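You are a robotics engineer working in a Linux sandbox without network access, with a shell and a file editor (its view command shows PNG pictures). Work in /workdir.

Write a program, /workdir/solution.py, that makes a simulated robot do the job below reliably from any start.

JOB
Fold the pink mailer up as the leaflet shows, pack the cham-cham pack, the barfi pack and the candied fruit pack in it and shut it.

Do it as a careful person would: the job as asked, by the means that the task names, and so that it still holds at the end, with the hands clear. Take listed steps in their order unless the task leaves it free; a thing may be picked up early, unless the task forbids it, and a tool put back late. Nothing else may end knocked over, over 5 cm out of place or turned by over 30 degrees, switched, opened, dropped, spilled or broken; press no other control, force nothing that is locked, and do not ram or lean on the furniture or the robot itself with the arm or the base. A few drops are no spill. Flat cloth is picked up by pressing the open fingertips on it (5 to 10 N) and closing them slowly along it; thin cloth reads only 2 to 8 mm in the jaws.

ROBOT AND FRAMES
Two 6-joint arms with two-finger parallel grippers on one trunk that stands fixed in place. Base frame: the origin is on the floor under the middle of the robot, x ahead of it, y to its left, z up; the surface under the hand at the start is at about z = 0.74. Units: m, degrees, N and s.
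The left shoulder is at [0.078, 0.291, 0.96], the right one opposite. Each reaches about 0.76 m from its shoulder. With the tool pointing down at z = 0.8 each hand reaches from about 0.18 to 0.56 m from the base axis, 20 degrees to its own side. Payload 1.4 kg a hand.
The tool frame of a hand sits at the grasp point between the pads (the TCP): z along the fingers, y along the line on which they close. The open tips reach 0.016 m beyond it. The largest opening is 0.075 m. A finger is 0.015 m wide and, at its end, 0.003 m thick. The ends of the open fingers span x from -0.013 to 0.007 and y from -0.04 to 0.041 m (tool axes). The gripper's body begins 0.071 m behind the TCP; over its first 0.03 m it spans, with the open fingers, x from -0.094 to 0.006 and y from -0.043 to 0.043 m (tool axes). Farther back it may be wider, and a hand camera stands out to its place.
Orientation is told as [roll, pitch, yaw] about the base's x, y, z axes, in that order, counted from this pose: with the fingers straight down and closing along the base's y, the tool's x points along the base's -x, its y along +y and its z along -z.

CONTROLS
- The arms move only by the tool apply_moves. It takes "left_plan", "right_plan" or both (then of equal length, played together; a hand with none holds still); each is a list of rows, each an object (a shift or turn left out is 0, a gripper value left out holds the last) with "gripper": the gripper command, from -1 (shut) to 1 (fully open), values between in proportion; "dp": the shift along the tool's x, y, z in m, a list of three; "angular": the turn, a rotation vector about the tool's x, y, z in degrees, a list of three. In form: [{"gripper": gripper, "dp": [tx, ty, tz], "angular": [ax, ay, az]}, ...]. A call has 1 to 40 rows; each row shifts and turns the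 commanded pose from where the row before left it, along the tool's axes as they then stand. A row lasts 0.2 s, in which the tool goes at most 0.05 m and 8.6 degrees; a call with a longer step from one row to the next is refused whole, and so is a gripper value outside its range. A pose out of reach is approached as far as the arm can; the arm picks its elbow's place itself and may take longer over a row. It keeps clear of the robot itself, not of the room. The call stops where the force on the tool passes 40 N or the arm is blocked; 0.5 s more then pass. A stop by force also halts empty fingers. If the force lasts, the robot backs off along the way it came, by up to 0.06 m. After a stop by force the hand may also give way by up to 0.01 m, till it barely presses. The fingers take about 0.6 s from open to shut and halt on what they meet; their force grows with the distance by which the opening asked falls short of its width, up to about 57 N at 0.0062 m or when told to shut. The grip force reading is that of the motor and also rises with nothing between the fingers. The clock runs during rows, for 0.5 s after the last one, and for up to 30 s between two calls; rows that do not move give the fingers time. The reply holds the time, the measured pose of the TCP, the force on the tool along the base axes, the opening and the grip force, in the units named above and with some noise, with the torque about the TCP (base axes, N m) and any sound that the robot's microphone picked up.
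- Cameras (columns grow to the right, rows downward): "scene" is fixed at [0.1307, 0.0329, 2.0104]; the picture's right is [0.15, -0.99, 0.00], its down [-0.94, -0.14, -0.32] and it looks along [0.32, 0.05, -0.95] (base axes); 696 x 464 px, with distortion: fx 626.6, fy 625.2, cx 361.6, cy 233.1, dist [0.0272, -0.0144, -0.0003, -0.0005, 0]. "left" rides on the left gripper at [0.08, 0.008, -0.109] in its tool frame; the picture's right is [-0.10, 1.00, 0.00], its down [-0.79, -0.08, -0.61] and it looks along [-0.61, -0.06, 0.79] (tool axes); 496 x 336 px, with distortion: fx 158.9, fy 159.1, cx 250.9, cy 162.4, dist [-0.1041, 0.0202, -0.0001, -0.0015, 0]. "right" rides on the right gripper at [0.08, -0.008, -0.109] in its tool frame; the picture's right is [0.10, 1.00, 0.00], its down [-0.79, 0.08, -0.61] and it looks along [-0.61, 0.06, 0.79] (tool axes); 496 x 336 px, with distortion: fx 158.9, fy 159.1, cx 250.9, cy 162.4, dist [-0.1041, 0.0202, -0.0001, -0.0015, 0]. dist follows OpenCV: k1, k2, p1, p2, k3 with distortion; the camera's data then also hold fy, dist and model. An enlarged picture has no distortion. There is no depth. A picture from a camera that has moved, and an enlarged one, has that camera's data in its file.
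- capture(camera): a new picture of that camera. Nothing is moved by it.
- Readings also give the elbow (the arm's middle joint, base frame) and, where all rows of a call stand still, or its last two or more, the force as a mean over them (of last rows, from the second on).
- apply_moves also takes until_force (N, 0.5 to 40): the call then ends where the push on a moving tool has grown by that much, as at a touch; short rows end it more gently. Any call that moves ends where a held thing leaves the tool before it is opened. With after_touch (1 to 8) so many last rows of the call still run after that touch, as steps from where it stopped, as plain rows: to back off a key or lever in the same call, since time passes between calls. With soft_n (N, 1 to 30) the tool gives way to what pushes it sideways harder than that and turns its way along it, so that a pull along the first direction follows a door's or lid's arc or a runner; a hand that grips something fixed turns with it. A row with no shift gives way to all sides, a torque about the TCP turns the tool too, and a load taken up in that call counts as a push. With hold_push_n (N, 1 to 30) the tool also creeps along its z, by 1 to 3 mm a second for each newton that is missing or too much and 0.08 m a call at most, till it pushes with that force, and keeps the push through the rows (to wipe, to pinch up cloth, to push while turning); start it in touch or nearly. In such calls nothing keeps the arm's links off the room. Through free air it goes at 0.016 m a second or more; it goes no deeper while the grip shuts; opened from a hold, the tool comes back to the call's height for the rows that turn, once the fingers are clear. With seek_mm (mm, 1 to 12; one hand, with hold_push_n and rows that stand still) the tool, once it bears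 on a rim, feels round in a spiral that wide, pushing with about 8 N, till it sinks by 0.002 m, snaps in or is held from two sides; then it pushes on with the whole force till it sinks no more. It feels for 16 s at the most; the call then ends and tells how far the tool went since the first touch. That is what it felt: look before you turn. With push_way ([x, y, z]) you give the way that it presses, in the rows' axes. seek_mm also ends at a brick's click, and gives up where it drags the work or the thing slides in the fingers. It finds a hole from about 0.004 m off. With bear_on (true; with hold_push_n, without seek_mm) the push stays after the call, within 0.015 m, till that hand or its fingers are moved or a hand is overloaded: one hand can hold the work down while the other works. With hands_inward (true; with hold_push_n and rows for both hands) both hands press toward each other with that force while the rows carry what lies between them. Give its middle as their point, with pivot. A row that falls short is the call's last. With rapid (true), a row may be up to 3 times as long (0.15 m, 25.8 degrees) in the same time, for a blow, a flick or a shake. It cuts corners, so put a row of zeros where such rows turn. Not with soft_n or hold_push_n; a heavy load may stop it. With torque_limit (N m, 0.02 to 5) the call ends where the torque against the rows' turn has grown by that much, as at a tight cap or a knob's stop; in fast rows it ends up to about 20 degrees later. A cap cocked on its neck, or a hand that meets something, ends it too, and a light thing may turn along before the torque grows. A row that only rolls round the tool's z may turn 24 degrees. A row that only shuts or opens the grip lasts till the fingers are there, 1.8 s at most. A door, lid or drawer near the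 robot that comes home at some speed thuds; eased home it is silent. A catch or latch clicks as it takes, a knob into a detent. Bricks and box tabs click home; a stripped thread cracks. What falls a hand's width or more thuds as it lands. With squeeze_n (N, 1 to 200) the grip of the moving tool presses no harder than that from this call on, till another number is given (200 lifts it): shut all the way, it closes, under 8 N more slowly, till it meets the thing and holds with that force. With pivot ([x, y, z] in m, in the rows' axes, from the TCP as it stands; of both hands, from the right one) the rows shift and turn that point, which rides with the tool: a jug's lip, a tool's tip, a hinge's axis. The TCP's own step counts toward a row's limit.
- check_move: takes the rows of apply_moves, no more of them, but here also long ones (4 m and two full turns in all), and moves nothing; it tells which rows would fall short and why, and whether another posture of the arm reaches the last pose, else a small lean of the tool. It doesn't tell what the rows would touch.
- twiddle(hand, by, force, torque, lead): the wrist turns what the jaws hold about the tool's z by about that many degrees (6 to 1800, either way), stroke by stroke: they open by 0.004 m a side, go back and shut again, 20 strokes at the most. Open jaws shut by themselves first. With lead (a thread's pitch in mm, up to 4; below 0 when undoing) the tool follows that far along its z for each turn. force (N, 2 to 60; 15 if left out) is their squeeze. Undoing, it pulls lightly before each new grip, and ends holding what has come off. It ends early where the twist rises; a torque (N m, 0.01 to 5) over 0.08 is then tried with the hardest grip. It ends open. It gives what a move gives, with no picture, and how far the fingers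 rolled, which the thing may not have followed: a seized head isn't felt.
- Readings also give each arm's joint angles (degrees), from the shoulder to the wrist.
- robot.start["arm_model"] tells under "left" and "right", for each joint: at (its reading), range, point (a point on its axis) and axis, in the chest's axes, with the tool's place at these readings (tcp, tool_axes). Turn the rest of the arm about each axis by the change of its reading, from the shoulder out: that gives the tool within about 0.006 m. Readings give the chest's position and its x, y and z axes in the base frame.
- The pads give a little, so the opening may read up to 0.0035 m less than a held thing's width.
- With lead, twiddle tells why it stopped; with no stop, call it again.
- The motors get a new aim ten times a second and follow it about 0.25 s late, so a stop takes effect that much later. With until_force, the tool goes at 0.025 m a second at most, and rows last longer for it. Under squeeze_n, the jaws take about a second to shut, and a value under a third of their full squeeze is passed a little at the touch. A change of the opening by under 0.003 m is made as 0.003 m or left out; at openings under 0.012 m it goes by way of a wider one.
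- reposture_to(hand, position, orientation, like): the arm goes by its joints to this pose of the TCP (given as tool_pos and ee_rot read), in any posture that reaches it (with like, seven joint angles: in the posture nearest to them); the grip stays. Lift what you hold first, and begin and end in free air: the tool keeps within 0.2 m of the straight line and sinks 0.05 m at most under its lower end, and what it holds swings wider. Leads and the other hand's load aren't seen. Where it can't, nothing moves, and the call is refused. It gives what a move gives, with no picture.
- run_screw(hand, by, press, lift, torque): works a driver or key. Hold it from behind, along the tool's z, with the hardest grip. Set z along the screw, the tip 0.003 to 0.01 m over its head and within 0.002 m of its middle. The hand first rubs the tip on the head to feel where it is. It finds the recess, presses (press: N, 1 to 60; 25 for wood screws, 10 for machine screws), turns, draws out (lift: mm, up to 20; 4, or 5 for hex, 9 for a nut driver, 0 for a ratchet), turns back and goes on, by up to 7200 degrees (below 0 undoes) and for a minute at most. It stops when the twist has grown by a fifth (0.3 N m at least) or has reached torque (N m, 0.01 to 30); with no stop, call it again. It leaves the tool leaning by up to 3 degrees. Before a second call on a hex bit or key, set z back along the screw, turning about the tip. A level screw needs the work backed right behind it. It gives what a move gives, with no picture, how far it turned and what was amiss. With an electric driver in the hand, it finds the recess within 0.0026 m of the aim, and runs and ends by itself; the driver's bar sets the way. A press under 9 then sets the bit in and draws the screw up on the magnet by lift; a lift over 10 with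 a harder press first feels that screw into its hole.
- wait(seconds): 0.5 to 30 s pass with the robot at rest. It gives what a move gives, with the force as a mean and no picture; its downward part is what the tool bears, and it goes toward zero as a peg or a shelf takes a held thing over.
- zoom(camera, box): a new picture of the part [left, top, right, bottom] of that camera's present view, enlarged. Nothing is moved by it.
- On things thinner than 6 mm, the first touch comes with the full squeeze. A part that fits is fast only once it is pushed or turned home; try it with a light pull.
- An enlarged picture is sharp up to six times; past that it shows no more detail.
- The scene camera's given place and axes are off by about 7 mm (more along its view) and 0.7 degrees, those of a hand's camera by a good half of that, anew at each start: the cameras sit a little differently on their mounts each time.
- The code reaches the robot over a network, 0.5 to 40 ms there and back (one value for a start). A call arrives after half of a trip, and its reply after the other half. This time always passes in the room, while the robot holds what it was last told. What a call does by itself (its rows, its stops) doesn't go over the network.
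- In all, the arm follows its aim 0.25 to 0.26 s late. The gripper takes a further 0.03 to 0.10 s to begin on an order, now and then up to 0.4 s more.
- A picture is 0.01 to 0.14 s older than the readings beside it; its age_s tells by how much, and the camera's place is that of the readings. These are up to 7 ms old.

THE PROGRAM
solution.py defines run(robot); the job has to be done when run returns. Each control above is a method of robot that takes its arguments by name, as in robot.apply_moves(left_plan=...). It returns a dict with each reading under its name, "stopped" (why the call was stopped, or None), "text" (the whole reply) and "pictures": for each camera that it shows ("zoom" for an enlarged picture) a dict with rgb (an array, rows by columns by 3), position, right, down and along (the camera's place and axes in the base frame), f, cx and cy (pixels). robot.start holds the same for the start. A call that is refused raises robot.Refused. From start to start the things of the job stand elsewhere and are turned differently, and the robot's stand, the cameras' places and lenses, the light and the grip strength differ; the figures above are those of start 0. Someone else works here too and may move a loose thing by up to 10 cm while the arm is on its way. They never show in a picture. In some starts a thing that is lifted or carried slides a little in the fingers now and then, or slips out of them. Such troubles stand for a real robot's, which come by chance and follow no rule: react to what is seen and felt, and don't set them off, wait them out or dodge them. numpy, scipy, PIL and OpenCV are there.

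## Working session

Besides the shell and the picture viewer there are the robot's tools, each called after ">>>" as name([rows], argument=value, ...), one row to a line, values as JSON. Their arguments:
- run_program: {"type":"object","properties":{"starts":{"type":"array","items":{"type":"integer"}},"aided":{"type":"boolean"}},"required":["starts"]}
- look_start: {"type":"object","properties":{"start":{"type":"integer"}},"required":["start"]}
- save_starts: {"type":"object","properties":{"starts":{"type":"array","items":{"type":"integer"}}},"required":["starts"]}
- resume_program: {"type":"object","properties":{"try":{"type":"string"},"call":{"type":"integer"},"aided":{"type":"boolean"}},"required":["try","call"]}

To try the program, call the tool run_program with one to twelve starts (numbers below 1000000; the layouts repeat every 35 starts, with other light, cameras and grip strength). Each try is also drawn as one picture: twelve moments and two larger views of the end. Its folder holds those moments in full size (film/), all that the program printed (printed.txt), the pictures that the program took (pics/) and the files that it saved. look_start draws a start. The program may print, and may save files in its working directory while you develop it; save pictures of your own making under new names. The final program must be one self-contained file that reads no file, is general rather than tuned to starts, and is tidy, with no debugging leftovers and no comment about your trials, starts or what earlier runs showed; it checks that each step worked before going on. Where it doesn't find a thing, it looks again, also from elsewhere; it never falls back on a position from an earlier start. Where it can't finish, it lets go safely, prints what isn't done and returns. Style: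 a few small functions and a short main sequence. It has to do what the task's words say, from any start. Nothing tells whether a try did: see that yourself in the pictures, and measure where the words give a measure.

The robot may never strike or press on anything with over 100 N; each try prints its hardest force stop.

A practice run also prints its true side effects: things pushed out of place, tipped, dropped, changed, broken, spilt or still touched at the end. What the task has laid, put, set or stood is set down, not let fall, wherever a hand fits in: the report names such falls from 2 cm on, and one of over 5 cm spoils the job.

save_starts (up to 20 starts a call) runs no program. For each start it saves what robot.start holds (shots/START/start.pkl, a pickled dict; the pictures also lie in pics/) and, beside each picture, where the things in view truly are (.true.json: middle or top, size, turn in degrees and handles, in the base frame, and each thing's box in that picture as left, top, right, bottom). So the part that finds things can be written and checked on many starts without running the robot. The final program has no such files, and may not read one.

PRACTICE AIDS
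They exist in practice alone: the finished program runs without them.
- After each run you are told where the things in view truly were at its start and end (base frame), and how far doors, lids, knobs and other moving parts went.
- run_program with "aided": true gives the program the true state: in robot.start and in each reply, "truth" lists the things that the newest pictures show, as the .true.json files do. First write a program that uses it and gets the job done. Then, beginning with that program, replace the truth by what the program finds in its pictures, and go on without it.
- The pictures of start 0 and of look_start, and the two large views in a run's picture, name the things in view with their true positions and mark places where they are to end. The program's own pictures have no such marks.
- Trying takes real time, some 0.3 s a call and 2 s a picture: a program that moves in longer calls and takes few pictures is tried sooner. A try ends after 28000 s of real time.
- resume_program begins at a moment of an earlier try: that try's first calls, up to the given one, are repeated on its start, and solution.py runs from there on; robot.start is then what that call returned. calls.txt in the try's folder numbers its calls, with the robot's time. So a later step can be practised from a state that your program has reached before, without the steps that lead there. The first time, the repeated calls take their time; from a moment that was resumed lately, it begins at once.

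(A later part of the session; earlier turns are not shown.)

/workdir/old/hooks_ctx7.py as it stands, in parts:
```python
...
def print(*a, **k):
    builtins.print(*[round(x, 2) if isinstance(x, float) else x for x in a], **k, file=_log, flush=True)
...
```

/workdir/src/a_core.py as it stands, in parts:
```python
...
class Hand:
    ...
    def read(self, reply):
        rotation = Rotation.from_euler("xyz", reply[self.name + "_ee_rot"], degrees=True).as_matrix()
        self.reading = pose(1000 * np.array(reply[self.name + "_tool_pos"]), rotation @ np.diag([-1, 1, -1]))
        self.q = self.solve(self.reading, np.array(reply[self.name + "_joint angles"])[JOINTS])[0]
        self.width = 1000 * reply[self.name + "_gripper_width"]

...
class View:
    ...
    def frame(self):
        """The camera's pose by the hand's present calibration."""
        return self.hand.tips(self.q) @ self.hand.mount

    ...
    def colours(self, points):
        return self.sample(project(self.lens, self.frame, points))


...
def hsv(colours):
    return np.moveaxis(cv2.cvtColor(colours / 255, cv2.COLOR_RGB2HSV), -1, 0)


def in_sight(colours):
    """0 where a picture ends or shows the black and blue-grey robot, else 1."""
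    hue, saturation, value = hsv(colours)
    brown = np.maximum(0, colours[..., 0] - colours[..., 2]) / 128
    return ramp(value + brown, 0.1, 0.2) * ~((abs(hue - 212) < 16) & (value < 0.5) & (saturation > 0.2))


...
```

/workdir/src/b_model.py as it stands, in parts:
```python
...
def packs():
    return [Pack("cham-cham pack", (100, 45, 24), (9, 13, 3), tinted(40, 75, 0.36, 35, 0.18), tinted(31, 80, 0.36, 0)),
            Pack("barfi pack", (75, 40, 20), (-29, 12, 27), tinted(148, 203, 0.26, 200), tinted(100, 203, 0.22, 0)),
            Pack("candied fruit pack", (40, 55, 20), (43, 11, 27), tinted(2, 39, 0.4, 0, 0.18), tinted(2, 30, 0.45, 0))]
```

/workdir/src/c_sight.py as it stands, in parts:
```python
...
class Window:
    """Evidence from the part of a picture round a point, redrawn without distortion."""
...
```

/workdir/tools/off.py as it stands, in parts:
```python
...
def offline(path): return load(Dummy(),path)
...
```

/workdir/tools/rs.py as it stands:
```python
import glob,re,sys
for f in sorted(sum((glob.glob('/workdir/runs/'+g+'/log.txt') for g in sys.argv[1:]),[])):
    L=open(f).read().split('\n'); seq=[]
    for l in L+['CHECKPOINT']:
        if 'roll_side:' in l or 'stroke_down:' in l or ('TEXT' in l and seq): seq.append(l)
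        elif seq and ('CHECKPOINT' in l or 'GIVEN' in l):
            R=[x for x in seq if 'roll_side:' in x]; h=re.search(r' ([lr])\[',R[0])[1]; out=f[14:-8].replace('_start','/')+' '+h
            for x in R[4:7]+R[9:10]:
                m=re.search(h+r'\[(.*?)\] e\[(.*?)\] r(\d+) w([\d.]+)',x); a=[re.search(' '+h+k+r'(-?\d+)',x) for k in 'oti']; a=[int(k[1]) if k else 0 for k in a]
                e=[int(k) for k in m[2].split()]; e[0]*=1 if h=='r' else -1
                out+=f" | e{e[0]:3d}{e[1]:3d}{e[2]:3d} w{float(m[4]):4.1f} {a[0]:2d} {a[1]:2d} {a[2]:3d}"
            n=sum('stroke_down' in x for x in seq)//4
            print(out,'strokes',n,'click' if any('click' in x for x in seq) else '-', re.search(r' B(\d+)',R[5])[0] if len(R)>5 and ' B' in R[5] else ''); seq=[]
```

```bash
cd /workdir; cp -r src old/src_081; for s in 39 55 20 22 53 54 66 56 36 44 4 17; do echo == $s; grep -E "FAILED|STOP|REFUSED|GIVEN" runs/081_start$s/log.txt | cut -c1-200; done; python3 tools/rs.py '081_*'
```

```text
== 39
  STOP 207 stopped in row 14 (left hand): the held thing left the tool; the commanded pose is now the | [398 -2 y-90] F88 B88 rfe89 rbe89 ro90 rt93 ri88 lfe89 lbe89 lo89 lt78 li87
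FAILED put_in Failed there is no room to grip the barfi pack
FAILED put_in Failed there is no room to grip the barfi pack
FAILED put_in Failed there is no room to grip the barfi pack
FAILED put_in Failed there is no room to grip the barfi pack
GIVEN UP 308 the barfi pack could not be put in | run:1933 > pack_all:1252
== 55
  STOP 53 stopped in row 17 (right hand): the force on the tool passed its limit at 40 N (the readin | [396 -7 y-84] F20
FAILED pry_front Failed stopped in row 17 (right hand): the force on the tool passed its limit at 40 N (the readings are from after the stop); the commanded pose is now the measured one
  STOP 204 stopped in row 14 (left hand): the held thing left the tool; the commanded pose is now the | [401 -0 y-91] F88 B87 rfe89 rbe89 ro90 rt93 ri88 lfe89 lbe89 lw1 lo89 lt79 li85
== 20
== 22
  STOP 82 stopped in row 17 (right hand): the force on the tool passed its limit at 40 N (the readin | [421 -2 y-82] F23
FAILED pry_front Failed stopped in row 17 (right hand): the force on the tool passed its limit at 40 N (the readings are from after the stop); the commanded pose is now the measured one
  STOP 239 stopped in row 2 (left hand): the held thing left the tool; the commanded pose is now the  | [400 -8 y-90] F88 B88 rfe90 rbe90 rw1 ro90 rt93 ri88 lfe89 lbe89 lw1 lo89 lt95 li66
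  STOP 295 stopped in row 8 (right hand): the held thing left the tool; the commanded pose is now the | [404 -5 y-90] F89 B89 rfe89 rbe90 rw1 ro90 rt91 ri88 lfe89 lbe89 lw1 lo90 lt93 li86
FAILED put_in Failed the candied fruit pack is not in the jaws
== 53
FAILED put_in Failed there is no room to grip the candied fruit pack
== 54
  STOP 209 stopped in row 2 (left hand): the held thing left the tool; the commanded pose is now the  | [401 -1 y-91] F88 B87 rfe89 rbe89 rw1 ro90 rt94 ri87 lfe89 lbe89 lo88 lt78 li84
FAILED put_in Failed there is no room to grip the barfi pack
== 66
FAILED set_aside Failed there is no room to grip the candied fruit pack
FAILED raise_back Failed the card is not in the jaws
FAILED raise_back Failed the right hand cannot reach [435.  61. 860.]
FAILED raise_back Failed the right hand cannot reach [433.  63. 860.]
GIVEN UP 314 a side does not stay rolled | run:1933 > fold_right_side:1614 > lock_side:1593
== 56
  STOP 208 stopped in row 14 (left hand): the held thing left the tool; the commanded pose is now the | [401 -2 y-89] F88 B88 rfe89 rbe89 ro90 rt93 ri88 lfe89 lbe89 lw1 lo89 lt80 li83
== 36
  STOP 244 stopped in row 14 (left hand): the held thing left the tool; the commanded pose is now the | [401 1 y-89] F88 B88 T-1 rfe89 rbe89 ro90 rt93 ri87 lfe89 lbe89 lo89 lt81 li82
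  STOP 270 stopped in row 5 (right hand): the held thing left the tool; the commanded pose is now the | [399 1 y-88] F89 B89 T-1 rfe89 rbe89 ro90 rt92 ri88 lfe89 lbe89 lo90 lt94 li86
FAILED put_in Failed the cham-cham pack is not in the jaws
== 44
FAILED put_in Failed the cham-cham pack is not in the jaws
FAILED tuck_in Failed the right hand cannot reach [519.   9. 823.]
FAILED tuck_in Failed the right hand cannot reach [525.  20. 863.]
GIVEN UP 394 the lid does not stay shut | run:1933 > shut_lid:1759
== 4
  STOP 208 stopped in row 14 (left hand): the held thing left the tool; the commanded pose is now the | [402 -3 y-88] F88 B88 rfe89 rbe89 ro90 rt92 ri88 lfe89 lbe89 lw1 lo89 lt80 li84
  STOP 312 stopped in row 15 (right hand): the held thing left the tool; the commanded pose is now th | [460 -9 y-89] F90 B91 L34 T126 rfe89 rbe90 rw94 ro90 rt91 ri88 lfe89 lbe90 lw93 lo90 lt94 li85
  STOP 313 stopped in row 8 (right hand): the held thing left the tool; the commanded pose is now the | [462 -10 y-90] F90 B91 L70 T114 rfe89 rbe90 rw94 ro90 rt91 ri88 lfe89 lbe90 lw93 lo90 lt94 li85
== 17
  STOP 217 stopped in row 14 (left hand): the held thing left the tool; the commanded pose is now the | [400 -6 y-89] F88 B88 rfe90 rbe90 rw1 ro90 rt93 ri88 lfe89 lbe89 lw1 lo88 lt78 li84
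081/17 r | e -5  0  1 w53.6 88  7   6 | e -5 -3 -1 w53.6 90 42  13 | e -1 -3 -1 w64.1 90 86  12 | e -1  2 -1 w 8.3 90 69 111 strokes 1 click  B88
081/17 l | e -5 -1  2 w54.0 89  7   6 | e -3 -2  0 w53.6 90 43  13 | e  1 -2 -4 w63.7 90 91  11 | e -1  1  2 w 8.3 90 70 110 strokes 2 click  B88
081/20 r | e -3  0  2 w53.9 88  7   6 | e -6 -3  0 w53.9 90 41  13 | e -2 -3 -2 w64.5 89 88  12 | e  0 -1  1 w 8.4 90 69 111 strokes 1 click  B87
081/20 l | e -1  0  3 w54.1 88  7   6 | e -3 -1 -1 w54.1 90 43  13 | e  1 -2 -3 w63.6 90 89  11 | e  1 -1 -1 w 8.4 90 69 111 strokes 2 click  B88
081/22 r | e -4 -2  2 w54.5 88  7   6 | e -5 -4 -1 w54.2 90 44  13 | e  0 -4 -3 w63.8 90 92  11 | e -1  3  2 w 8.4 90 70 111 strokes 1 click  B88
081/22 l | e -4  1  4 w53.9 88  7   6 | e -4  0  2 w53.9 90 41  13 | e -1 -2 -1 w63.8 90 90  11 | e -1  0  0 w 8.4 90 69 111 strokes 1 click  B88
081/36 r | e -4  0  2 w54.1 88  7   6 | e -5 -3 -1 w54.1 90 42  13 | e -2 -3 -3 w64.5 90 89  11 | e -1  0 -1 w 8.8 90 69 111 strokes 2 click  B87
081/36 l | e -3 -1  1 w53.6 89  6   6 | e -2 -3 -1 w53.6 90 42  13 | e  2 -3 -5 w64.0 90 92  11 | e  1  1  1 w 8.3 90 69 111 strokes 1 click  B88
081/39 r | e -3 -1  2 w54.0 87  7   6 | e -4 -3  0 w54.0 90 39  13 | e -1 -3 -3 w64.5 90 88  13 | e  0  2  2 w 8.4 90 69 111 strokes 1 click  B88
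081/39 l | e -4 -1  2 w54.0 90  7   6 | e -4 -2 -1 w54.0 90 45  13 | e  0 -2 -2 w63.7 90 88  11 | e  1  2  0 w 8.4 90 69 112 strokes 2 click  B88
081/4 r | e -3  0  2 w54.0 87  7   6 | e -5 -3  0 w53.8 90 40  13 | e -1 -3 -2 w63.5 90 88  12 | e -2  1  2 w 8.5 90 69 111 strokes 1 click  B87
081/4 l | e -4 -1  1 w53.8 89  7   6 | e -2 -1 -1 w53.8 90 43  13 | e  2 -2 -3 w63.7 90 92  11 | e  1  1  2 w 8.3 90 69 111 strokes 1 click  B88
081/44 r | e -5 -1  3 w54.3 88  7   6 | e -6 -4 -1 w54.3 90 41  13 | e -3 -4 -2 w64.2 90 86  13 | e -2  0  0 w 8.4 90 69 111 strokes 2 click  B87
081/44 l | e -4 -2  1 w54.0 89  7   6 | e -3 -3 -3 w53.7 90 44  13 | e  1 -3 -3 w64.2 90 88  11 | e  2 -1  0 w 8.4 90 70 110 strokes 2 click  B87
081/53 r | e -4  1  2 w54.0 88  7   6 | e -4 -2  0 w54.0 90 40  13 | e  0 -2 -2 w64.3 90 89  12 | e  0  0  0 w 8.4 90 69 111 strokes 2 click  B87
081/53 l | e -4 -1  1 w53.7 90  7   6 | e -2 -2 -2 w53.5 90 45  13 | e  3 -3 -3 w64.0 90 93  11 | e  0 -1 -1 w 8.4 90 69 111 strokes 3 click  B88
081/54 r | e -4 -1  2 w53.5 87  7   6 | e -6 -3  0 w53.5 91 39  13 | e -3 -3 -1 w63.8 90 86  12 | e -3  1  2 w 8.5 90 69 111 strokes 1 click  B87
081/54 l | e -3  0  2 w53.5 90  7   6 | e -3 -2 -1 w53.5 90 44  13 | e  1 -2 -2 w64.0 90 89  11 | e  0  1  1 w 8.5 90 69 111 strokes 2 click  B87
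081/55 r | e -4 -1  3 w53.5 87  7   6 | e -6 -4  0 w53.5 90 40  13 | e -2 -3 -2 w62.5 90 88  11 | e -3  1  1 w 8.6 90 69 111 strokes 2 click  B87
081/55 l | e -4  0  2 w53.7 90  7   6 | e -1 -2 -1 w53.7 90 44  13 | e  3 -3 -3 w63.6 90 92  11 | e  4  0  0 w 8.4 90 68 112 strokes 1 click  B87
081/56 r | e -3 -1  2 w53.8 88  7   6 | e -4 -3 -1 w53.8 90 41  13 | e  0 -4 -4 w63.7 90 90  12 | e  0 -1  0 w 8.6 90 69 111 strokes 1 click  B88
081/56 l | e -2 -1  1 w53.8 89  7   6 | e -1 -1 -2 w53.8 90 42  13 | e  3 -2 -4 w64.0 90 92  11 | e  0  2 -1 w 8.3 90 69 112 strokes 2 click  B88
081/66 r | e -3  1  3 w53.8 87  7   6 | e -5 -1  2 w53.8 91 38  13 | e -2 -2  0 w63.8 91 67  31 | e -2 -1 -2 w 8.4 90 69 111 strokes 7 -  B86
```

```bash
cd /workdir; cat src/f_packs.py; grep -E "PACK|TRY|FAILED|LOOK|CHECKPOINT" runs/081_start39/log.txt | sed -n '1,14p;/CHECKPOINT pack_all/,$p' | cut -c1-200
```

```text
# ---------------------------------------------------------------- handling the packs

def hand_balls(opening):
    """Balls (x, y, z, radius) that cover a hand up to its wrist, in the frame of its fingertips."""
    half = opening / 2
    jaw = [(0, half + 2, -6, 7), (-8, half + 3, -22, 13), (-20, half + 6, -45, 20), (-15, half + 12, -80, 27),
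           (-65, half + 12, -80, 30)]
    return np.array(jaw + [(x, -y, z, r) for x, y, z, r in jaw]
                    + [(35, 0, -138, 20), (87, 0, -136, 26), (-44, 0, -135, 35), (-44, 0, -190, 50)])


class Surroundings:
    """What a hand must keep clear of while it handles one pack, as clearances at several heights.

    Other things look larger than they are, so their rims right beside the pack are discounted.
    """

    def __init__(self, work, pack, box):
        packs_ = [other.solids()[0] for other in work.loose if other is not pack]
        panels_ = [(corners[:, 2].max() - TABLE, corners) for corners in box.solids()]
        self.taken = work.others | footprint(packs_) | work.brink
        self.layers = [(height, clearance(cells)) for height, cells in (
            (25, footprint(packs_)), (30, work.others & ~footprint(pack.solids(), 25)),
            (95, work.others & ~footprint(pack.solids(), 55)),
            (62, footprint([corners for top, corners in panels_ if top > 10])),
            (280, footprint([corners for top, corners in panels_ if top > 70])))]

    def admit(self, hand, tips, opening):
        """Whether there is room for a hand in this pose and for its forearm."""
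        balls = hand_balls(opening)
        centres = place(tips, balls[:, :3])
        forearm = centres[-1] + np.outer([70, 140, 210], unit((hand.points[0] - centres[-1]) * [1, 1, 0]) + 0.3 * Z)
        centres, radii = np.vstack([centres, forearm]), np.r_[balls[:, 3], 45, 45, 45]
        return not any(((centres[:, 2] - radii < TABLE + height) & (room[cell_of(centres)] < radii)).any()
                       for height, room in self.layers)


def holding(pack, turn, pitch):
    """Fingertip pose in a pack's frame for a grip with the camera toward its x, turned by an angle."""
    return pose(rotation=rot(turn * Z)) @ aim([0, 0, pack.size[2] - 11], -Z - slope(pitch) * X, X)


def opening_for(pack, turn):
    return min(75, pack.size[0 if turn % 180 else 1] + 22)


def hands_for(rig, frame):
    """The hand on the side of a place and, near the middle, the other one too."""
    return [hand for hand in rig.hands[::1 if frame[1, 3] > 0 else -1] if hand.side * frame[1, 3] > -90]


def choose_grip(rig, pack, frames, around, any_side=False):
    """A hand, turn and pitch with which a pack can be held in all these frames, or None."""
    turns = (0, 180, 90, 270) if any_side and pack.size[0] < 60 else (0, 180)
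    for hand in hands_for(rig, frames[0]):
        for pitch in (12, 22, 32, 40):
            for turn in turns:
                grips = [frame @ holding(pack, turn, pitch) for frame in frames]
                if all(around.admit(hand, grip, opening_for(pack, turn)) for grip in grips) \
                        and hand.reaches(*grips, *(raised(grip, 70) for grip in grips)):
                    return hand, turn, pitch


def pick_up(work, pack, also=None):
    """Look at a pack from close by, grip it and lift it; returns the hand, turn and pitch of the grip.

    With also, the grip is one that serves to put it down in that frame as well.
    """
    rig, around = work.rig, Surroundings(work, pack, work.box)
    for _ in range(4):
        choice = choose_grip(rig, pack, [pack.frame] + ([] if also is None else [also]), around, also is not None)
        if choice is None:
            raise Failed(f"there is no room to grip the {pack.name}")
        hand, turn, pitch = choice
        grip, opening = pack.frame @ holding(pack, turn, pitch), opening_for(pack, turn)
        work.travel({hand: raised(grip, 70)}, grip={hand: 75})
        before = pack.frame
        work.locate(pack, [rig.view(hand)], 120)
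        if np.all(np.less(gap(before, pack.frame), (15, 12))):
            break
    grip = pack.frame @ holding(pack, turn, pitch)
    rig.move({hand: [raised(grip, 40), grip]}, grip={hand: opening}, step=15, rest=1)
    rig.grip({hand: 0}, rest=8, squeeze_n=7)
    rig.move({hand: raised(grip, 20)}, step=10)
    check_held(hand, pack, turn)
    return choice


def check_held(hand, pack, turn):
    if abs(hand.width + 1.5 - pack.size[0 if turn % 180 else 1]) > 5:
        raise Failed(f"the {pack.name} is not in the jaws")


def deliver(work, hand, pack, turn, poses):
    """Take a pack that has just been lifted through poses; if the arm cannot, lower it again where it was."""
    lifted = hand.tips(hand.goal)
    try:
        work.travel({hand: poses})
    except (Failed, work.rig.robot.Refused):
        work.travel({hand: [over(lifted, hand.tips()[2, 3] - TABLE), raised(lifted, -20)]})
        raise
    check_held(hand, pack, turn)


def set_aside(work, pack, goal):
    """Lift a pack and set it down elsewhere on the table."""
    rig = work.rig
    hand, turn, pitch = pick_up(work, pack, goal)
    start, end = (frame @ holding(pack, turn, pitch) for frame in (pack.frame, goal))
    deliver(work, hand, pack, turn, [raised(start, 40), raised(end, 40)])
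    rig.move({hand: end}, step=10, rest=2)
    rig.grip({hand: opening_for(pack, turn)}, squeeze_n=200)
    rig.back_off([hand], up=70)
    pack.frame = goal
    work.find(pack, [rig.view(hand)], 60)


def pull(work, pack, hand, path):
    """Draw a pack that cannot be gripped where it lies nearer, with the fingertips hooked over its far edge."""
    slide(work, {hand: path}, force=2)
    pack.frame = pose(path[-1][:3, 3] - path[0][:3, 3]) @ pack.frame
    work.look()
    work.locate(pack, work.views, 120)


def hooking(hand, pack, way, around):
    """Poses that draw a pack along a way from behind its far edge, or from as near to that as the hand reaches."""
    far = 1 / np.max(np.abs(unit(way) @ pack.frame[:3, :3]) / np.divide(pack.size, 2))
    for beyond in (14, 8, 2, -10):
        start = place(pack.frame, (pack.size[2] - 11) * Z) - (far + beyond) * unit(way)
        for camera in (-X, hand.side * Y, -hand.side * Y):
            path = leaning_in(hand, [start + share * (way + beyond * unit(way)) for share in (0, 0.5, 1)], camera)
            if path and all(around.admit(hand, tips, 0) and place(tips, [87, 0, -136])[2] > TABLE + 45 for tips in path):
                return path


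def plan_pull(work, pack, around):
    """A hand and the poses that draw a pack about toward its shoulder to a spot where it can be gripped, or None."""
    blocked = (around.taken | footprint(work.box.solids())) & ~footprint(pack.solids(), 5)
    for turn in (0, 15, -15, 30, -30, 45, -45, 60, -60):
        for hand in hands_for(work.rig, pack.frame):
            for length in range(60, 180, 20):
                way = length * rot(turn * Z) @ unit((hand.points[0] - pack.frame[:3, 3]) * [1, 1, 0])
                goals = [pose(share * way) @ pack.frame for share in (0.7, 1)]
                if (footprint([np.vstack(pack.solids() + pack.solids(goals[1]))]) & blocked).any():
                    break
                if all(choose_grip(work.rig, pack, [goal], around, True) for goal in goals):
                    if path := hooking(hand, pack, way, around):
                        return hand, path
                    break


def plan_aside(work, pack, around, suits):
    """A spot near by and in easy reach that suits and to which the pack can be lifted, or None."""
    def effort(spot):
        stretch = min(np.linalg.norm((spot - hand.points[0])[:2]) for hand in work.rig.hands)
        return np.linalg.norm(spot - pack.frame[:3, 3]) + 2 * max(0, stretch - 500)

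    taken = (clearance(around.taken) < 15) | footprint(work.box.solids())
    spots = GRID[::3, ::3][clearance(taken)[::3, ::3] > 20]
    for spot in sorted(spots, key=effort)[:900]:
        for turn in (0, 30, -30, 60, -60, 90, -90):
            goal = on_table(*spot[:2], angle_of(pack.frame) + turn)
            if not (footprint(pack.solids(goal)) & taken).any() and suits(goal) \
                    and choose_grip(work.rig, pack, [pack.frame, goal], around, True):
                return goal


def rearrange(work, pack, suits):
    """Bring a pack to a spot that suits."""
    for _ in range(7):
        if suits(pack.frame, 0):
            return
        around = Surroundings(work, pack, work.box)
        if choose_grip(work.rig, pack, [pack.frame], around, True):
            goal = plan_aside(work, pack, around, lambda goal: suits(goal, 10))
            done = goal is None or work.attempt(set_aside, pack, goal)
        else:
            goal = plan_pull(work, pack, around)
            done = goal is None or work.attempt(pull, pack, *goal)
        if goal is None:
            return
        if not done:
            work.locate(pack, [])


def make_room(work):
    """Move those packs that lie where the mailer is to be folded, or where they could not be gripped later."""
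    frames = itinerary(work, work.box.frame) + [work.ear_site, work.tray_site]
    frames = [blend(a, b, share) for a, b in zip(frames, frames[1:]) for share in np.linspace(0, 1, 12)]
    needed = [corners for frame in frames for corners in flat(frame)] + [cuboid(work.tray_site, (480, 70, 0))]
    room = clearance(footprint(needed))
    tray = Box(work.tray_site, TRAY)
    for pack in sorted(work.loose, key=lambda pack: -room[cell_of(pack.frame[:3, 3])]):
        later = Surroundings(work, pack, tray)
        rearrange(work, pack, lambda frame, spare: room[footprint(pack.solids(frame))].min() > 8 + spare
                  and choose_grip(work.rig, pack, [frame], later))


def put_in(work, pack):
    """Carry a pack to its spot in the mailer and set it down there, leaning away from the upright lid."""
    rig, frame = work.rig, work.box.frame
    hand, turn, pitch = pick_up(work, pack)
    s, tilt = -hand.side, 19
    seat = pose(np.add(pack.spot, [0, 0, pack.size[1] / 2 * np.sin(np.radians(tilt))]), rot(tilt * X))
    down = frame @ seat @ holding(pack, 0 if s > 0 else 180, pitch)
    above = pose(work.box.way([0, -slope(tilt), 1]) * (80 - pack.spot[2])) @ down
    beside = pose(work.box.way([s * 130, -25, 20])) @ above
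    deliver(work, hand, pack, turn, [raised(hand.tips(hand.goal), 70), beside, above])
    rig.move({hand: down}, step=10, rest=2)
    rig.grip({hand: pack.size[1] + 7}, squeeze_n=200)
    rig.move({hand: [above, beside]})


def is_packed(work, pack):
    """Whether the last pictures show the pack on its spot or, if it has slipped there, elsewhere in the mailer."""
    floor = footprint([cuboid(work.box.frame, (150, 95, 0))])
    evidence = np.where(floor, mosaic(work.views, pack.shaded, pack.spot[2] + pack.size[2]), -1)
    elsewhere = raised(search(evidence, pack.solids, range(0, 180, 30))[0], pack.spot[2])
    fits = (fit_pack(work.views, pack, frame, pack.shaded) for frame in (work.box.frame @ pose(pack.spot), elsewhere))
    return any(agreed > 0.2 and floor[cell_of(found[:3, 3])] for found, agreed in fits)


def pack_all(work):
    """Put the packs in, in the order named."""
    def in_reach(frame, spare=0):
        return choose_grip(work.rig, pack, [frame], Surroundings(work, pack, work.box))

    for pack in list(work.loose):
        for again in range(4):
            if again or not in_reach(pack.frame):
                work.locate(pack, [])
                rearrange(work, pack, in_reach)
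            work.perform({}, put_in, pack)
            if is_packed(work, pack):
                break
        else:
            raise Failed(f"the {pack.name} could not be put in")
        work.loose.remove(pack)
PACK #30 cham- agreed 0.84 [377 -317 y34] err [ 0.1 -0.3  1.4]
PACK #30 cham- agreed 0.87 [376 -317 y33] err [ 0.2  0.2 -0.1]
PACK #30 barfi agreed 0.56 [598 629 y35] err [422.5  54.6 -38.6]
PACK #30 barfi agreed -0.08 [546 443 y7] err [229.6  51.9  23.4]
PACK #30 barfi agreed 0.28 [533 209 y70] err [ 1.  -1.9 -3.6]
PACK #30 barfi agreed 0.53 [533 208 y73] err [ 0.8 -1.9 -0.6]
PACK #30 barfi agreed -0.11 [583 -513 y105] err [-676.7 -254.    31.4]
PACK #30 barfi agreed 0.09 [583 -511 y96] err [-674.8 -252.8   22.4]
PACK #30 barfi agreed 0.55 [595 625 y29] err [417.3  57.  -44.6]
PACK #30 barfi agreed 0.01 [471 408 y15] err [174.5 113.9  31.4]
PACK #30 candi agreed 0.79 [519 -335 y140] err [-0.9  0.1 -0.6]
PACK #30 candi agreed 0.67 [520 -335 y138] err [-0.4  0.  -2.6]
CHECKPOINT make_room call 30 t 37.5 cpu16
CHECKPOINT fold_front call 30 t 37.5 cpu16
CHECKPOINT pack_all call 231 t 511.2 cpu26
TRY put_in cham-cham pack
PACK #233 cham- agreed 0.90 [376 -321 y32] err [-1.9 -2.8 -0.6]
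PACK #233 cham- agreed 0.92 [374 -322 y33] err [-4.7 -2.7  0.4]
LOOK #243 agreed 0.75 [397 -6 y-90] moved [ 2.3 -1.   0. ] err [ 2.5  0.9 -0.1] cpu0.2  chamin[ 3. 11. 15.]y179 barf[531. 208. 750.]y72 cand[ 520. -334.  750.]y49
LOOK #246 agreed 0.68 [399 -6 y-90] moved [ 2.5  1.2 -0.2] err [ 2.7  3.2 -0.3] cpu0.5  chamin[ 3. 11. 15.]y179 barf[531. 208. 750.]y72 cand[ 520. -334.  750.]y49
PACK #246 cham- agreed 0.69 [413 -6 y-90] err [-0.3 -5.8 -0.4]
TRY put_in barfi pack
PACK #248 barfi agreed 0.09 [612 614 y10] err [411.9  37.8  25.9]
PACK #248 barfi agreed 0.14 [578 563 y116] err [353.7  55.   42.4]
PACK #251 barfi agreed 0.43 [590 627 y114] err [418.7  61.9  40.4]
PACK #251 barfi agreed -0.12 [515 487 y-178] err [262.5  94.2  18.4]
PACK #251 barfi agreed 0.06 [578 -499 y100] err [-664.9 -245.3   26.4]
PACK #251 barfi agreed 0.18 [577 -501 y96] err [-667.3 -244.2   21.9]
PACK #251 barfi agreed 0.00 [707 -104 y84] err [-249.4 -257.4   10.4]
PACK #251 barfi agreed 0.00 [707 -104 y84] err [-249.4 -257.4   10.4]
PACK #251 barfi agreed 0.00 [679 -177 y168] err [-327.2 -251.     4.4]
PACK #251 barfi agreed 0.00 [679 -177 y168] err [-327.2 -251.     4.4]
FAILED put_in Failed there is no room to grip the barfi pack
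LOOK #260 agreed 0.75 [396 -6 y-89] moved [-0.8 -3.   0.5] err [2.  0.2 0.2] cpu0.2  chamin[ 3. 11. 15.]y179 barf[531. 208. 750.]y72 cand[ 520. -334.  750.]y49
LOOK #263 agreed 0.67 [399 -3 y-90] moved [-2.8  0.2  0. ] err [-0.   3.4 -0.3] cpu0.4  chamin[ 3. 11. 15.]y179 barf[531. 208. 750.]y72 cand[ 520. -334.  750.]y49
PACK #263 barfi agreed -0.97 [428 21 y-89] err [-209.1   45.6   17.6]
PACK #263 barfi agreed -0.13 [174 431 y58] err [112.2 405.8 -15.6]
PACK #266 barfi agreed 0.39 [590 621 y142] err [413.1  60.1 -21.6]
PACK #266 barfi agreed -0.12 [515 486 y-178] err [261.7  94.2  18.4]
PACK #266 barfi agreed 0.05 [580 -499 y99] err [-664.1 -246.8   25.4]
PACK #266 barfi agreed 0.17 [578 -500 y96] err [-666.1 -245.3   22.4]
PACK #266 barfi agreed 0.41 [591 620 y142] err [412.2  59.1 -21.6]
PACK #266 barfi agreed -0.12 [473 478 y-172] err [242.3 132.5  24.4]
PACK #266 barfi agreed -0.69 [879 636 y-125] err [ 508.9 -213.   -18.6]
PACK #266 barfi agreed -0.07 [741 544 y91] err [ 381.9 -106.5   17.4]
TRY put_in barfi pack
FAILED put_in Failed there is no room to grip the barfi pack
LOOK #275 agreed 0.74 [396 -5 y-90] moved [ 1.8 -3.5  0. ] err [ 1.7 -0.1 -0.3] cpu0.3  chamin[ 3. 11. 15.]y179 barf[531. 208. 750.]y72 cand[ 520. -334.  750.]y49
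LOOK #278 agreed 0.68 [399 -4 y-90] moved [ 0.5 -0.5  0. ] err [ 0.5  2.9 -0.3] cpu0.4  chamin[ 3. 11. 15.]y179 barf[531. 208. 750.]y72 cand[ 520. -334.  750.]y49
PACK #278 barfi agreed -0.97 [425 22 y-88] err [-208.7   49.4   18.6]
PACK #278 barfi agreed -0.16 [189 492 y173] err [175.2 408.1   9.4]
PACK #281 barfi agreed 0.45 [591 621 y142] err [412.6  59.3 -21.1]
PACK #281 barfi agreed -0.12 [516 482 y-176] err [258.7  92.3  20.4]
PACK #281 barfi agreed 0.05 [579 -499 y100] err [-664.6 -245.8   26.4]
PACK #281 barfi agreed 0.16 [579 -502 y96] err [-667.6 -247.    22.4]
PACK #281 barfi agreed 0.42 [603 624 y-154] err [418.8  49.1  42.9]
PACK #281 barfi agreed -0.12 [486 481 y-168] err [248.5 120.9  28.9]
PACK #281 barfi agreed -0.67 [880 640 y-124] err [ 512.5 -212.8  -17.6]
PACK #281 barfi agreed -0.05 [742 543 y-87] err [ 380.7 -107.5   18.9]
TRY put_in barfi pack
FAILED put_in Failed there is no room to grip the barfi pack
LOOK #290 agreed 0.75 [396 -6 y-90] moved [ 1.5 -3.   0.2] err [ 2.  -0.1 -0.1] cpu0.2  chamin[ 3. 11. 15.]y179 barf[531. 208. 750.]y72 cand[ 520. -334.  750.]y49
LOOK #293 agreed 0.67 [399 -4 y-90] moved [0. 0. 0.] err [ 0.5  2.9 -0.3] cpu0.4  chamin[ 3. 11. 15.]y179 barf[531. 208. 750.]y72 cand[ 520. -334.  750.]y49
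PACK #293 barfi agreed -0.97 [427 21 y-90] err [-209.1   47.2   16.6]
PACK #293 barfi agreed -0.14 [178 442 y179] err [124.1 405.   15.9]
PACK #296 barfi agreed 0.41 [591 622 y140] err [413.3  59.8 -24.1]
PACK #296 barfi agreed -0.12 [515 488 y-178] err [263.5  94.2  18.4]
PACK #296 barfi agreed 0.01 [579 -498 y100] err [-664.  -245.5   26.4]
PACK #296 barfi agreed 0.12 [579 -500 y96] err [-665.6 -246.6   22.4]
PACK #296 barfi agreed 0.40 [604 616 y-168] err [411.5  45.3  28.4]
PACK #296 barfi agreed -0.12 [504 507 y-170] err [278.6 110.5  26.4]
PACK #296 barfi agreed -0.72 [881 646 y-125] err [ 518.7 -211.3  -18.6]
PACK #296 barfi agreed -0.06 [741 541 y-88] err [ 378.6 -107.1   18.4]
TRY put_in barfi pack
FAILED put_in Failed there is no room to grip the barfi pack
LOOK #305 agreed 0.75 [396 -5 y-89] moved [ 0.8 -2.8  0.5] err [1.2 0.2 0.2] cpu0.2  chamin[ 3. 11. 15.]y179 barf[531. 208. 750.]y72 cand[ 520. -334.  750.]y49
LOOK #308 agreed 0.68 [399 -4 y-90] moved [0.  0.  0.4] err [0.5 2.9 0. ] cpu0.4  chamin[ 3. 11. 15.]y179 barf[531. 208. 750.]y72 cand[ 520. -334.  750.]y49
PACK #308 barfi agreed -0.97 [427 23 y-90] err [-206.9   47.7   16.9]
PACK #308 barfi agreed -0.14 [179 461 y174] err [142.7 409.8  10.4]
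```

```bash
cd /workdir; cat src/c_sight.py; sed -n '/^class Pack/,$p' src/b_model.py; cat tools/s2.py tools/s3.py tools/off.py
```

```text
# ---------------------------------------------------------------- finding things

CELL = 5
GRID = np.dstack(np.meshgrid(np.arange(100, 900, CELL), np.arange(-650, 650, CELL), [TABLE]))


def filled(shape, point_sets):
    mask = np.zeros(shape[:2], np.uint8)
    for points in point_sets:
        cv2.fillConvexPoly(mask, cv2.convexHull(np.int32(16 * np.clip(points, -2000, 2000))), 1, shift=4)
    return mask


def clearance(cells):
    """Each cell's distance from the nearest of the given cells."""
    return CELL * np.minimum(cv2.distanceTransform(np.uint8(cells == 0), cv2.DIST_L2, 5), 999)


def footprint(solids, margin=0):
    """The cells of the table under solids or within a margin of them."""
    cells = filled(GRID.shape, [(corners - GRID[0, 0])[:, :2] / CELL for corners in solids])
    return clearance(cells) <= margin if margin else cells > 0


def cell_of(points):
    column, row = np.moveaxis(np.round((points - GRID[0, 0])[..., :2] / CELL).astype(int), -1, 0)
    return np.clip(row, 0, GRID.shape[0] - 1), np.clip(column, 0, GRID.shape[1] - 1)


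def mosaic(views, evidence, height):
    """What the pictures tell on average about each cell of a level plane."""
    colours = [view.colours(GRID + height * Z) for view in views]
    return sum(map(evidence, colours)) / (sum(map(in_sight, colours)) + 0.3)


def search(evidence, solids, angles):
    """The pose on the table in which a thing covers the evidence best, and how well; solids gives its shape."""
    best, half = (None, -np.inf), int(np.linalg.norm(np.vstack(solids(np.eye(4))), axis=1).max() / CELL) + 4
    for angle in angles:
        shape = footprint(solids(pose(GRID[half, half], rot(angle * Z))))[:2 * half + 1, :2 * half + 1]
        template = (1.4 * shape - 0.4 * (clearance(shape) <= 15)) / shape.sum()
        score = cv2.filter2D(np.float32(evidence), -1, np.float32(template), borderType=cv2.BORDER_CONSTANT)
        cell = np.unravel_index(score.argmax(), score.shape)
        best = max(best, (on_table(*GRID[cell][:2], angle), score[cell]), key=itemgetter(1))
    return best


class Window:
    """Evidence from the part of a picture round a point, redrawn without distortion."""

    def __init__(self, view, centre, radius, colour, size):
        eye = view.frame[:3, 3]
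        self.frame = aim(eye, centre - eye, view.frame[:3, 0])
        self.lens = {"f": size / 2 / min(1.4, radius / np.linalg.norm(centre - eye)), "cx": size / 2, "cy": size / 2}
        rays = np.dstack(np.meshgrid(*[np.arange(size) - size / 2] * 2, [self.lens["f"]]))
        self.colours = view.colours(place(self.frame, rays))
        self.evidence = np.float32(colour(self.colours))
        ways = rays @ self.frame[:3, :3].T
        self.ground = eye + ways * (TABLE - eye[2]) / np.minimum(ways[..., 2:], -1)

    def outline(self, solids):
        return filled(self.evidence.shape, [project(self.lens, self.frame, corners) for corners in solids])

    def score(self, solids):
        mask = self.outline(solids)
        return cv2.mean(self.evidence, mask)[0] * cv2.countNonZero(mask)


def agreement(windows, solids):
    """How much of what can be seen of the solids has the right colour, from -1 to 1."""
    seen = np.concatenate([window.evidence[window.outline(solids) > 0] for window in windows])
    return seen.sum() / (np.abs(seen).sum() + 300)


def climb(score, best, steps, rounds):
    """Values that score better than any near them, by a pattern search with halving steps."""
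    top = score(best)
    for scale in 0.5 ** np.arange(rounds):
        before = None
        while before != top:
            before = top
            for move in scale * np.vstack([steps, -steps]):
                while (value := score(best + move)) > top:
                    best, top = best + move, value
    return best


def shifted(frame, values):
    return frame @ pose([*values[:2], 0], rot(values[2] * Z))


def fit_box(views, box, names, cluttered):
    """The mailer with its pose and the named creases fitted to its outline in the pictures, and their agreement.

    Where the background is one of the cluttered cells, only a clear lilac counts in full, and maroon counts only
    once the mailer has shaded sides.
    """
    def varied(values):
        return Box(shifted(box.frame, values), box.angles | dict(zip(names, np.clip(values[3:], 0, 130))))

    def score(values):
        solids = list(varied(values).solids())
        return sum(window.score(solids) for window in windows) - 4 * np.abs(values - expected)[3:].sum()

    corners = np.vstack(list(box.solids()))
    centre = (corners.min(0) + corners.max(0)) / 2
    windows = [Window(view, centre, np.linalg.norm(corners - centre, axis=1).max() + 110, pink, 480) for view in views]
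    for window in windows:
        doubtful = cluttered[cell_of(window.ground)]
        lit = np.percentile(np.r_[window.colours[(window.evidence > 0.9) & ~doubtful].mean(-1), 100], 70)
        most = np.interp(lilac(window.colours, lit), [0, 1], [0.5 if box.angles["back"] > 60 else -0.3, 1])
        window.evidence[doubtful] = np.minimum(window.evidence, most)[doubtful]
    expected = np.array([0, 0, 0] + [box.angles[name] for name in names], float)
    steps = np.diag([4, 4, 2] + [8] * len(names))
    starts = [expected + 16 * (i * steps[0] + j * steps[1]) for i in (0, -1, 1) for j in (0, -1, 1)]
    values = climb(score, max(starts, key=score), 8 * steps[:3], 5)
    for i in range(3, len(values)):
        values = max([values] + [np.r_[values[:i], angle, values[i + 1:]] for angle in range(0, 130, 10)], key=score)
    found = varied(climb(score, values, steps, 5))
    return found, agreement(windows, list(found.solids()))


def fit_pack(views, pack, frame, colour, cover=()):
    """The pose of a pack fitted to its outline in the pictures, and their agreement; the solids in cover may hide it."""
    def score(values):
        return sum(window.score(pack.solids(shifted(frame, values))) for window in windows)

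    windows = [Window(view, frame[:3, 3], 100, colour, 200) for view in views]
    for window in windows:
        plain = cv2.morphologyEx(window.evidence, cv2.MORPH_CLOSE, cv2.getStructuringElement(cv2.MORPH_ELLIPSE, (19, 19)))
        window.evidence = np.where(plain > 0, plain, window.evidence * (1 - window.outline(cover)))
    found = shifted(frame, max((climb(score, turn * Z, np.diag([8, 8, 16]), 6) for turn in (0, 45, 90, -45)), key=score))
    halo = cuboid(found, np.add(pack.size, [70, 70, 0]))
    return found, agreement(windows, pack.solids(found)) - max(0, agreement(windows, [halo]) + 0.1)


def bare(colours):
    """1 for the colours of the table tops, with or without the window's glare, else 0."""
    hue, saturation, value = hsv(colours)
    wood = (abs(hue - 42) < 22) & (saturation > 0.09) & (saturation < 0.4) & (value > 0.42)
    green = (abs(hue - 122) < 28) & (abs(saturation - 0.34) < 0.1) & (value > 0.17)
    glare = (value > np.where((abs(hue - 215) < 35) & (saturation > 0.05), 0.45, 0.7)) & (saturation < 0.35)
    return (wood | green | glare & (pinkness(colours) < 0.06)) * in_sight(colours)


def things(views, odd):
    """Those patches of odd-looking cells that are too large or too dark to be a sheen on the table."""
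    count, labels = cv2.connectedComponents(cv2.morphologyEx(np.uint8(odd), cv2.MORPH_OPEN, np.ones((5, 5))))
    brightness = mosaic(views, lambda colours: hsv(colours)[2] * in_sight(colours), 0)
    return np.isin(labels, [i for i in range(1, count) if (labels == i).sum() > 450 or brightness[labels == i].mean() < 0.45])
class Pack:
    """A pack: its size along u, v and z and its spot once packed, its colour on the table and in the mailer, its pose."""

    def __init__(self, name, size, spot, colour, shaded):
        self.name, self.size, self.spot, self.colour, self.shaded, self.frame = name, size, spot, colour, shaded, None

    def solids(self, frame=None):
        return [cuboid(self.frame if frame is None else frame, self.size)]


def packs():
    return [Pack("cham-cham pack", (100, 45, 24), (9, 13, 3), tinted(40, 75, 0.36, 35, 0.18), tinted(31, 80, 0.36, 0)),
            Pack("barfi pack", (75, 40, 20), (-29, 12, 27), tinted(148, 203, 0.26, 200), tinted(100, 203, 0.22, 0)),
            Pack("candied fruit pack", (40, 55, 20), (43, 11, 27), tinted(2, 39, 0.4, 0, 0.18), tinted(2, 30, 0.45, 0))]
exec(open('/workdir/tools/off.py').read())
import sys
def resurvey(path, scene=True):
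    global calibrate
    w=offline(path); V=[v for v in w.views if scene or v.name!='scene']
    calibrate=lambda rig:(w.box.frame,V)
    Work.travel=lambda *a,**k:(_ for _ in ()).throw(Failed('needs travel'))
    return Work(w.rig),w
if __name__=='__main__':
  for f in sorted(glob.glob('/workdir/runs/0[67][892]_*/ck_make_room.pkl')):
    p=f[14:]; out=p[:11]
    try: n,w=resurvey(p,False)
    except Failed as e: print(out,e); continue
    for k in n.loose:
        t=G.spy.truth.get(k.name); out+=f' {k.name[:3]}{diff(k.frame,G.shift@true_frame(t),180).round().astype(int)}'
    near=(GRID[...,0]<650)&(abs(GRID[...,1])<500)
    out+=f' others +{(n.others&~w.others&near).sum()} -{(~n.others&w.others&near).sum()} of {(w.others&near).sum()}'
    if sites(n)!=sites(w): out+='\n    '+sites(w)+'\n    '+sites(n)
    print(out)
exec(open('/workdir/tools/off.py').read())
import sys
for f in sorted(glob.glob('/workdir/runs/0[67][892]_*/ck_make_room.pkl')):
    p=f[14:]; w=offline(p); V=[v for v in w.views if v.name!='scene']; out=p[:11]+f' {len(V)}'
    for k in packs():
        t=G.shift@true_frame(G.spy.truth[k.name])
        if k.name[0:3]=='can': t=shifted(t,[0,0,90])
        cells=~(w.others&(abs(GRID[...,1])>450))&~w.brink
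        ev=np.where(cells,mosaic(V,k.colour,k.size[2]*.7),-1); g,sc=search(ev,k.solids,range(0,180,12))
        fr,a=_fitp0(V,k,g,k.colour)
        out+=f' | {k.name[:3]} {xy(t)} s{sc:.2f} a{a:.2f}'+(f' FAR{xy(g)}' if gap(g,t)[0]>25 else '')
    print(out)
# offline: exec sources, load a checkpoint without robot
NOLOG=1
import glob
exec(''.join(open(f).read() for f in sorted(glob.glob('/workdir/src/*.py')))+open('/workdir/dev/hooks.py').read())

class Dummy:
    start={}; Refused=Exception
def offline(path): return load(Dummy(),path)
def _seg(a,b,n): return np.linspace(a,b,n)
def hand_points(w):
    P=[];tag=[]
    def add(p,t): p=np.reshape(p,(-1,3)); P.append(p); tag.extend([t]*len(p))
    for s in(1,-1):
        for z in np.arange(0,-69,-4.):
            rear=np.interp(-z,[0,50,61,68],[-5.5,-52,-70,-95]); th=np.interp(-z,[0,25,68],[2.5,6.5,24])
            for x in np.linspace(6.3,rear,int((6.3-rear)/8)+2):
                f=1 if x>-15 else 0.5
                add([[x,s*w/2,z],[x,s*(w/2+th*f),z]],'tip' if z>-13 else 'finger')
    g=lambda xs,ys,zs: np.stack(np.meshgrid(xs,ys,zs),-1)
    add(g(_seg(-96,6.5,9),_seg(-w/2-36,w/2+36,8),[-68,-78]),'carriage')
    add(g(_seg(-96,6.5,9),_seg(-42,42,7),[-78,-102]),'body')
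    for z in range(-110,-200,-15): add([[-44+29*np.cos(a),29*np.sin(a),z] for a in np.arange(0,6.28,.6)],'motor')
    add(g(_seg(-15,80,9),[0],[-138]),'stick'); add(g([72,102],[-20,20],[-122,-150]),'camera')
    return np.vstack(P),np.array(tag)
def arm_points(h,q,w):
    P,t=hand_points(w); P=place(h.tips(q),P)
    _,pts,ax=h.chain(q+h.offsets); pts=place(h.base,pts); S=[];sph=np.array([[1,0,0],[-1,0,0],[0,1,0],[0,-1,0],[0,0,1],[0,0,-1]])
    for c,r in [(pts[4]+ax[4]*d,32) for d in(-60,-30,0,25)]+[(pts[3],38)]+[(p,32) for p in _seg(pts[3],pts[2],7)]: S.append(c+r*sph)
    S=np.vstack(S); return np.vstack([P,S]),np.r_[t,['wrist']*len(S)]
def panel_gap(box,name,P):
    l=place(inverse(box.panel(name)),P); o=PANELS[name][3]; a,b=o,np.roll(o,-1,0); d=b-a
    t=np.clip(((l[:,None,:2]-a)*d).sum(-1)/(d*d).sum(-1),0,1); e=np.linalg.norm(l[:,None,:2]-a-t[...,None]*d,axis=-1).min(1)*~inside(o,l)
    return np.hypot(e,np.maximum(abs(l[:,2]-1.5)-1.5,0))
from scipy.spatial import cKDTree
def check(tag,box,items,skip=(),near=8):
    """items: {hand:(pose,w)}"""
    out=f'{tag}:'; A={}
    for h,(T,w) in items.items():
        h.range[2,0]=18
        q,m=h.joints_for(T,h.goal)
        if m>1: q,m=min((h.joints_for(T,s) for s in(h.zero,np.array([0,30,100,0,90,0.]))),key=lambda r:r[1])
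        if m<1: h.goal=q
        P,t=A[h]=arm_points(h,q,w); out+=f' {h.name[0]}{q.round().astype(int).tolist()}'+(f' MISS{m:.0f}' if m>1 else '')
        body=t!='tip'; z=P[body,2]-TABLE; i=z.argmin()
        if t[body][i]!='finger' and z[i]<40: out+=f' table:{t[body][i]}{z[i]:.0f}'
        mid=(abs(P[:,1])<260)&(P[:,2]<1000)
        if P[mid,0].min()<190: out+=f' trunk x{P[mid,0].min():.0f}'
        for n in PANELS:
            if n in skip: continue
            d=panel_gap(box,n,P[body]); i=d.argmin()
            if d[i]<near: out+=f' {n}:{t[body][i]}{d[i]:.0f}'
    if len(A)==2:
        (P,t),(Q,u)=A.values(); d,j=cKDTree(Q).query(P); i=d.argmin(); out+=f' hands {t[i]}/{u[j[i]]} {d[i]:.0f}'
    print(out.replace("'",''))
```

```bash
cd /workdir; cat > /tmp/v1.py <<'E'
exec(open('/workdir/tools/off.py').read())
w=offline('081_start39/ck_make_room.pkl'); k=packs()[1]
print(len(w.views),[ (v.name,v.frame[:3,3].round().tolist()) for v in w.views])
rows=[]
for c in ([533,208,750],[598,629,750]):
    r=[]
    for v in w.views:
        W=Window(v,np.array(c,float),100,k.colour,200)
        if in_sight(W.colours).mean()>0.3: r.append(np.vstack([np.clip(W.colours,0,255),np.dstack([(W.evidence+1)*127]*3)]))
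    r=r[:9]; r+= [np.zeros_like(r[0])]*(9-len(r)); rows.append(np.hstack(r))
cv2.imwrite('/workdir/view/a.png',np.vstack(rows)[...,::-1].astype(np.uint8))
for v in w.views:
    c=v.colours(np.array([[[533,208,760.]]])+np.random.uniform(-12,12,(8,8,3))*[1,1,0]); print(v.name,np.median(hsv(c).reshape(3,-1),1).round(2).tolist())
E
python3 /tmp/v1.py
```

```text
18 [('left', [402.0, 147.0, 1011.0]), ('right', [404.0, -180.0, 1004.0]), ('left', [347.0, 230.0, 901.0]), ('right', [363.0, -256.0, 899.0]), ('left', [385.0, 134.0, 936.0]), ('right', [382.0, -166.0, 936.0]), ('left', [394.0, 94.0, 1041.0]), ('right', [390.0, -122.0, 1045.0]), ('left', [267.0, 95.0, 932.0]), ('right', [271.0, -126.0, 936.0]), ('left', [417.0, 199.0, 948.0]), ('right', [427.0, -221.0, 944.0]), ('left', [440.0, 267.0, 961.0]), ('right', [446.0, -294.0, 947.0]), ('left', [422.0, 210.0, 952.0]), ('right', [430.0, -237.0, 940.0]), ('left', [177.0, 426.0, 1093.0]), ('right', [178.0, -429.0, 1095.0])]
left [152.39999389648438, 0.4099999964237213, 0.6499999761581421]
right [170.9499969482422, 0.23999999463558197, 0.8700000047683716]
left [146.67999267578125, 0.4699999988079071, 0.6299999952316284]
right [184.36000061035156, 0.1899999976158142, 0.9399999976158142]
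left [203.1699981689453, 0.25999999046325684, 0.2199999988079071]
right [0.0, 0.0, 0.0]
left [195.86000061035156, 0.3199999928474426, 0.09000000357627869]
right [0.0, 0.0, 0.0]
left [225.58999633789062, 0.17000000178813934, 0.05999999865889549]
right [182.02000427246094, 0.10999999940395355, 0.8899999856948853]
left [148.22000122070312, 0.46000000834465027, 0.6499999761581421]
right [179.27999877929688, 0.3499999940395355, 0.7900000214576721]
left [142.10000610351562, 0.5099999904632568, 0.6200000047683716]
right [169.41000366210938, 0.33000001311302185, 0.8199999928474426]
left [146.61000061035156, 0.5400000214576721, 0.5899999737739563]
right [350.29998779296875, 0.27000001072883606, 0.10000000149011612]
left [200.97000122070312, 0.4099999964237213, 0.23000000417232513]
right [185.02000427246094, 0.12999999523162842, 0.9800000190734863]
```

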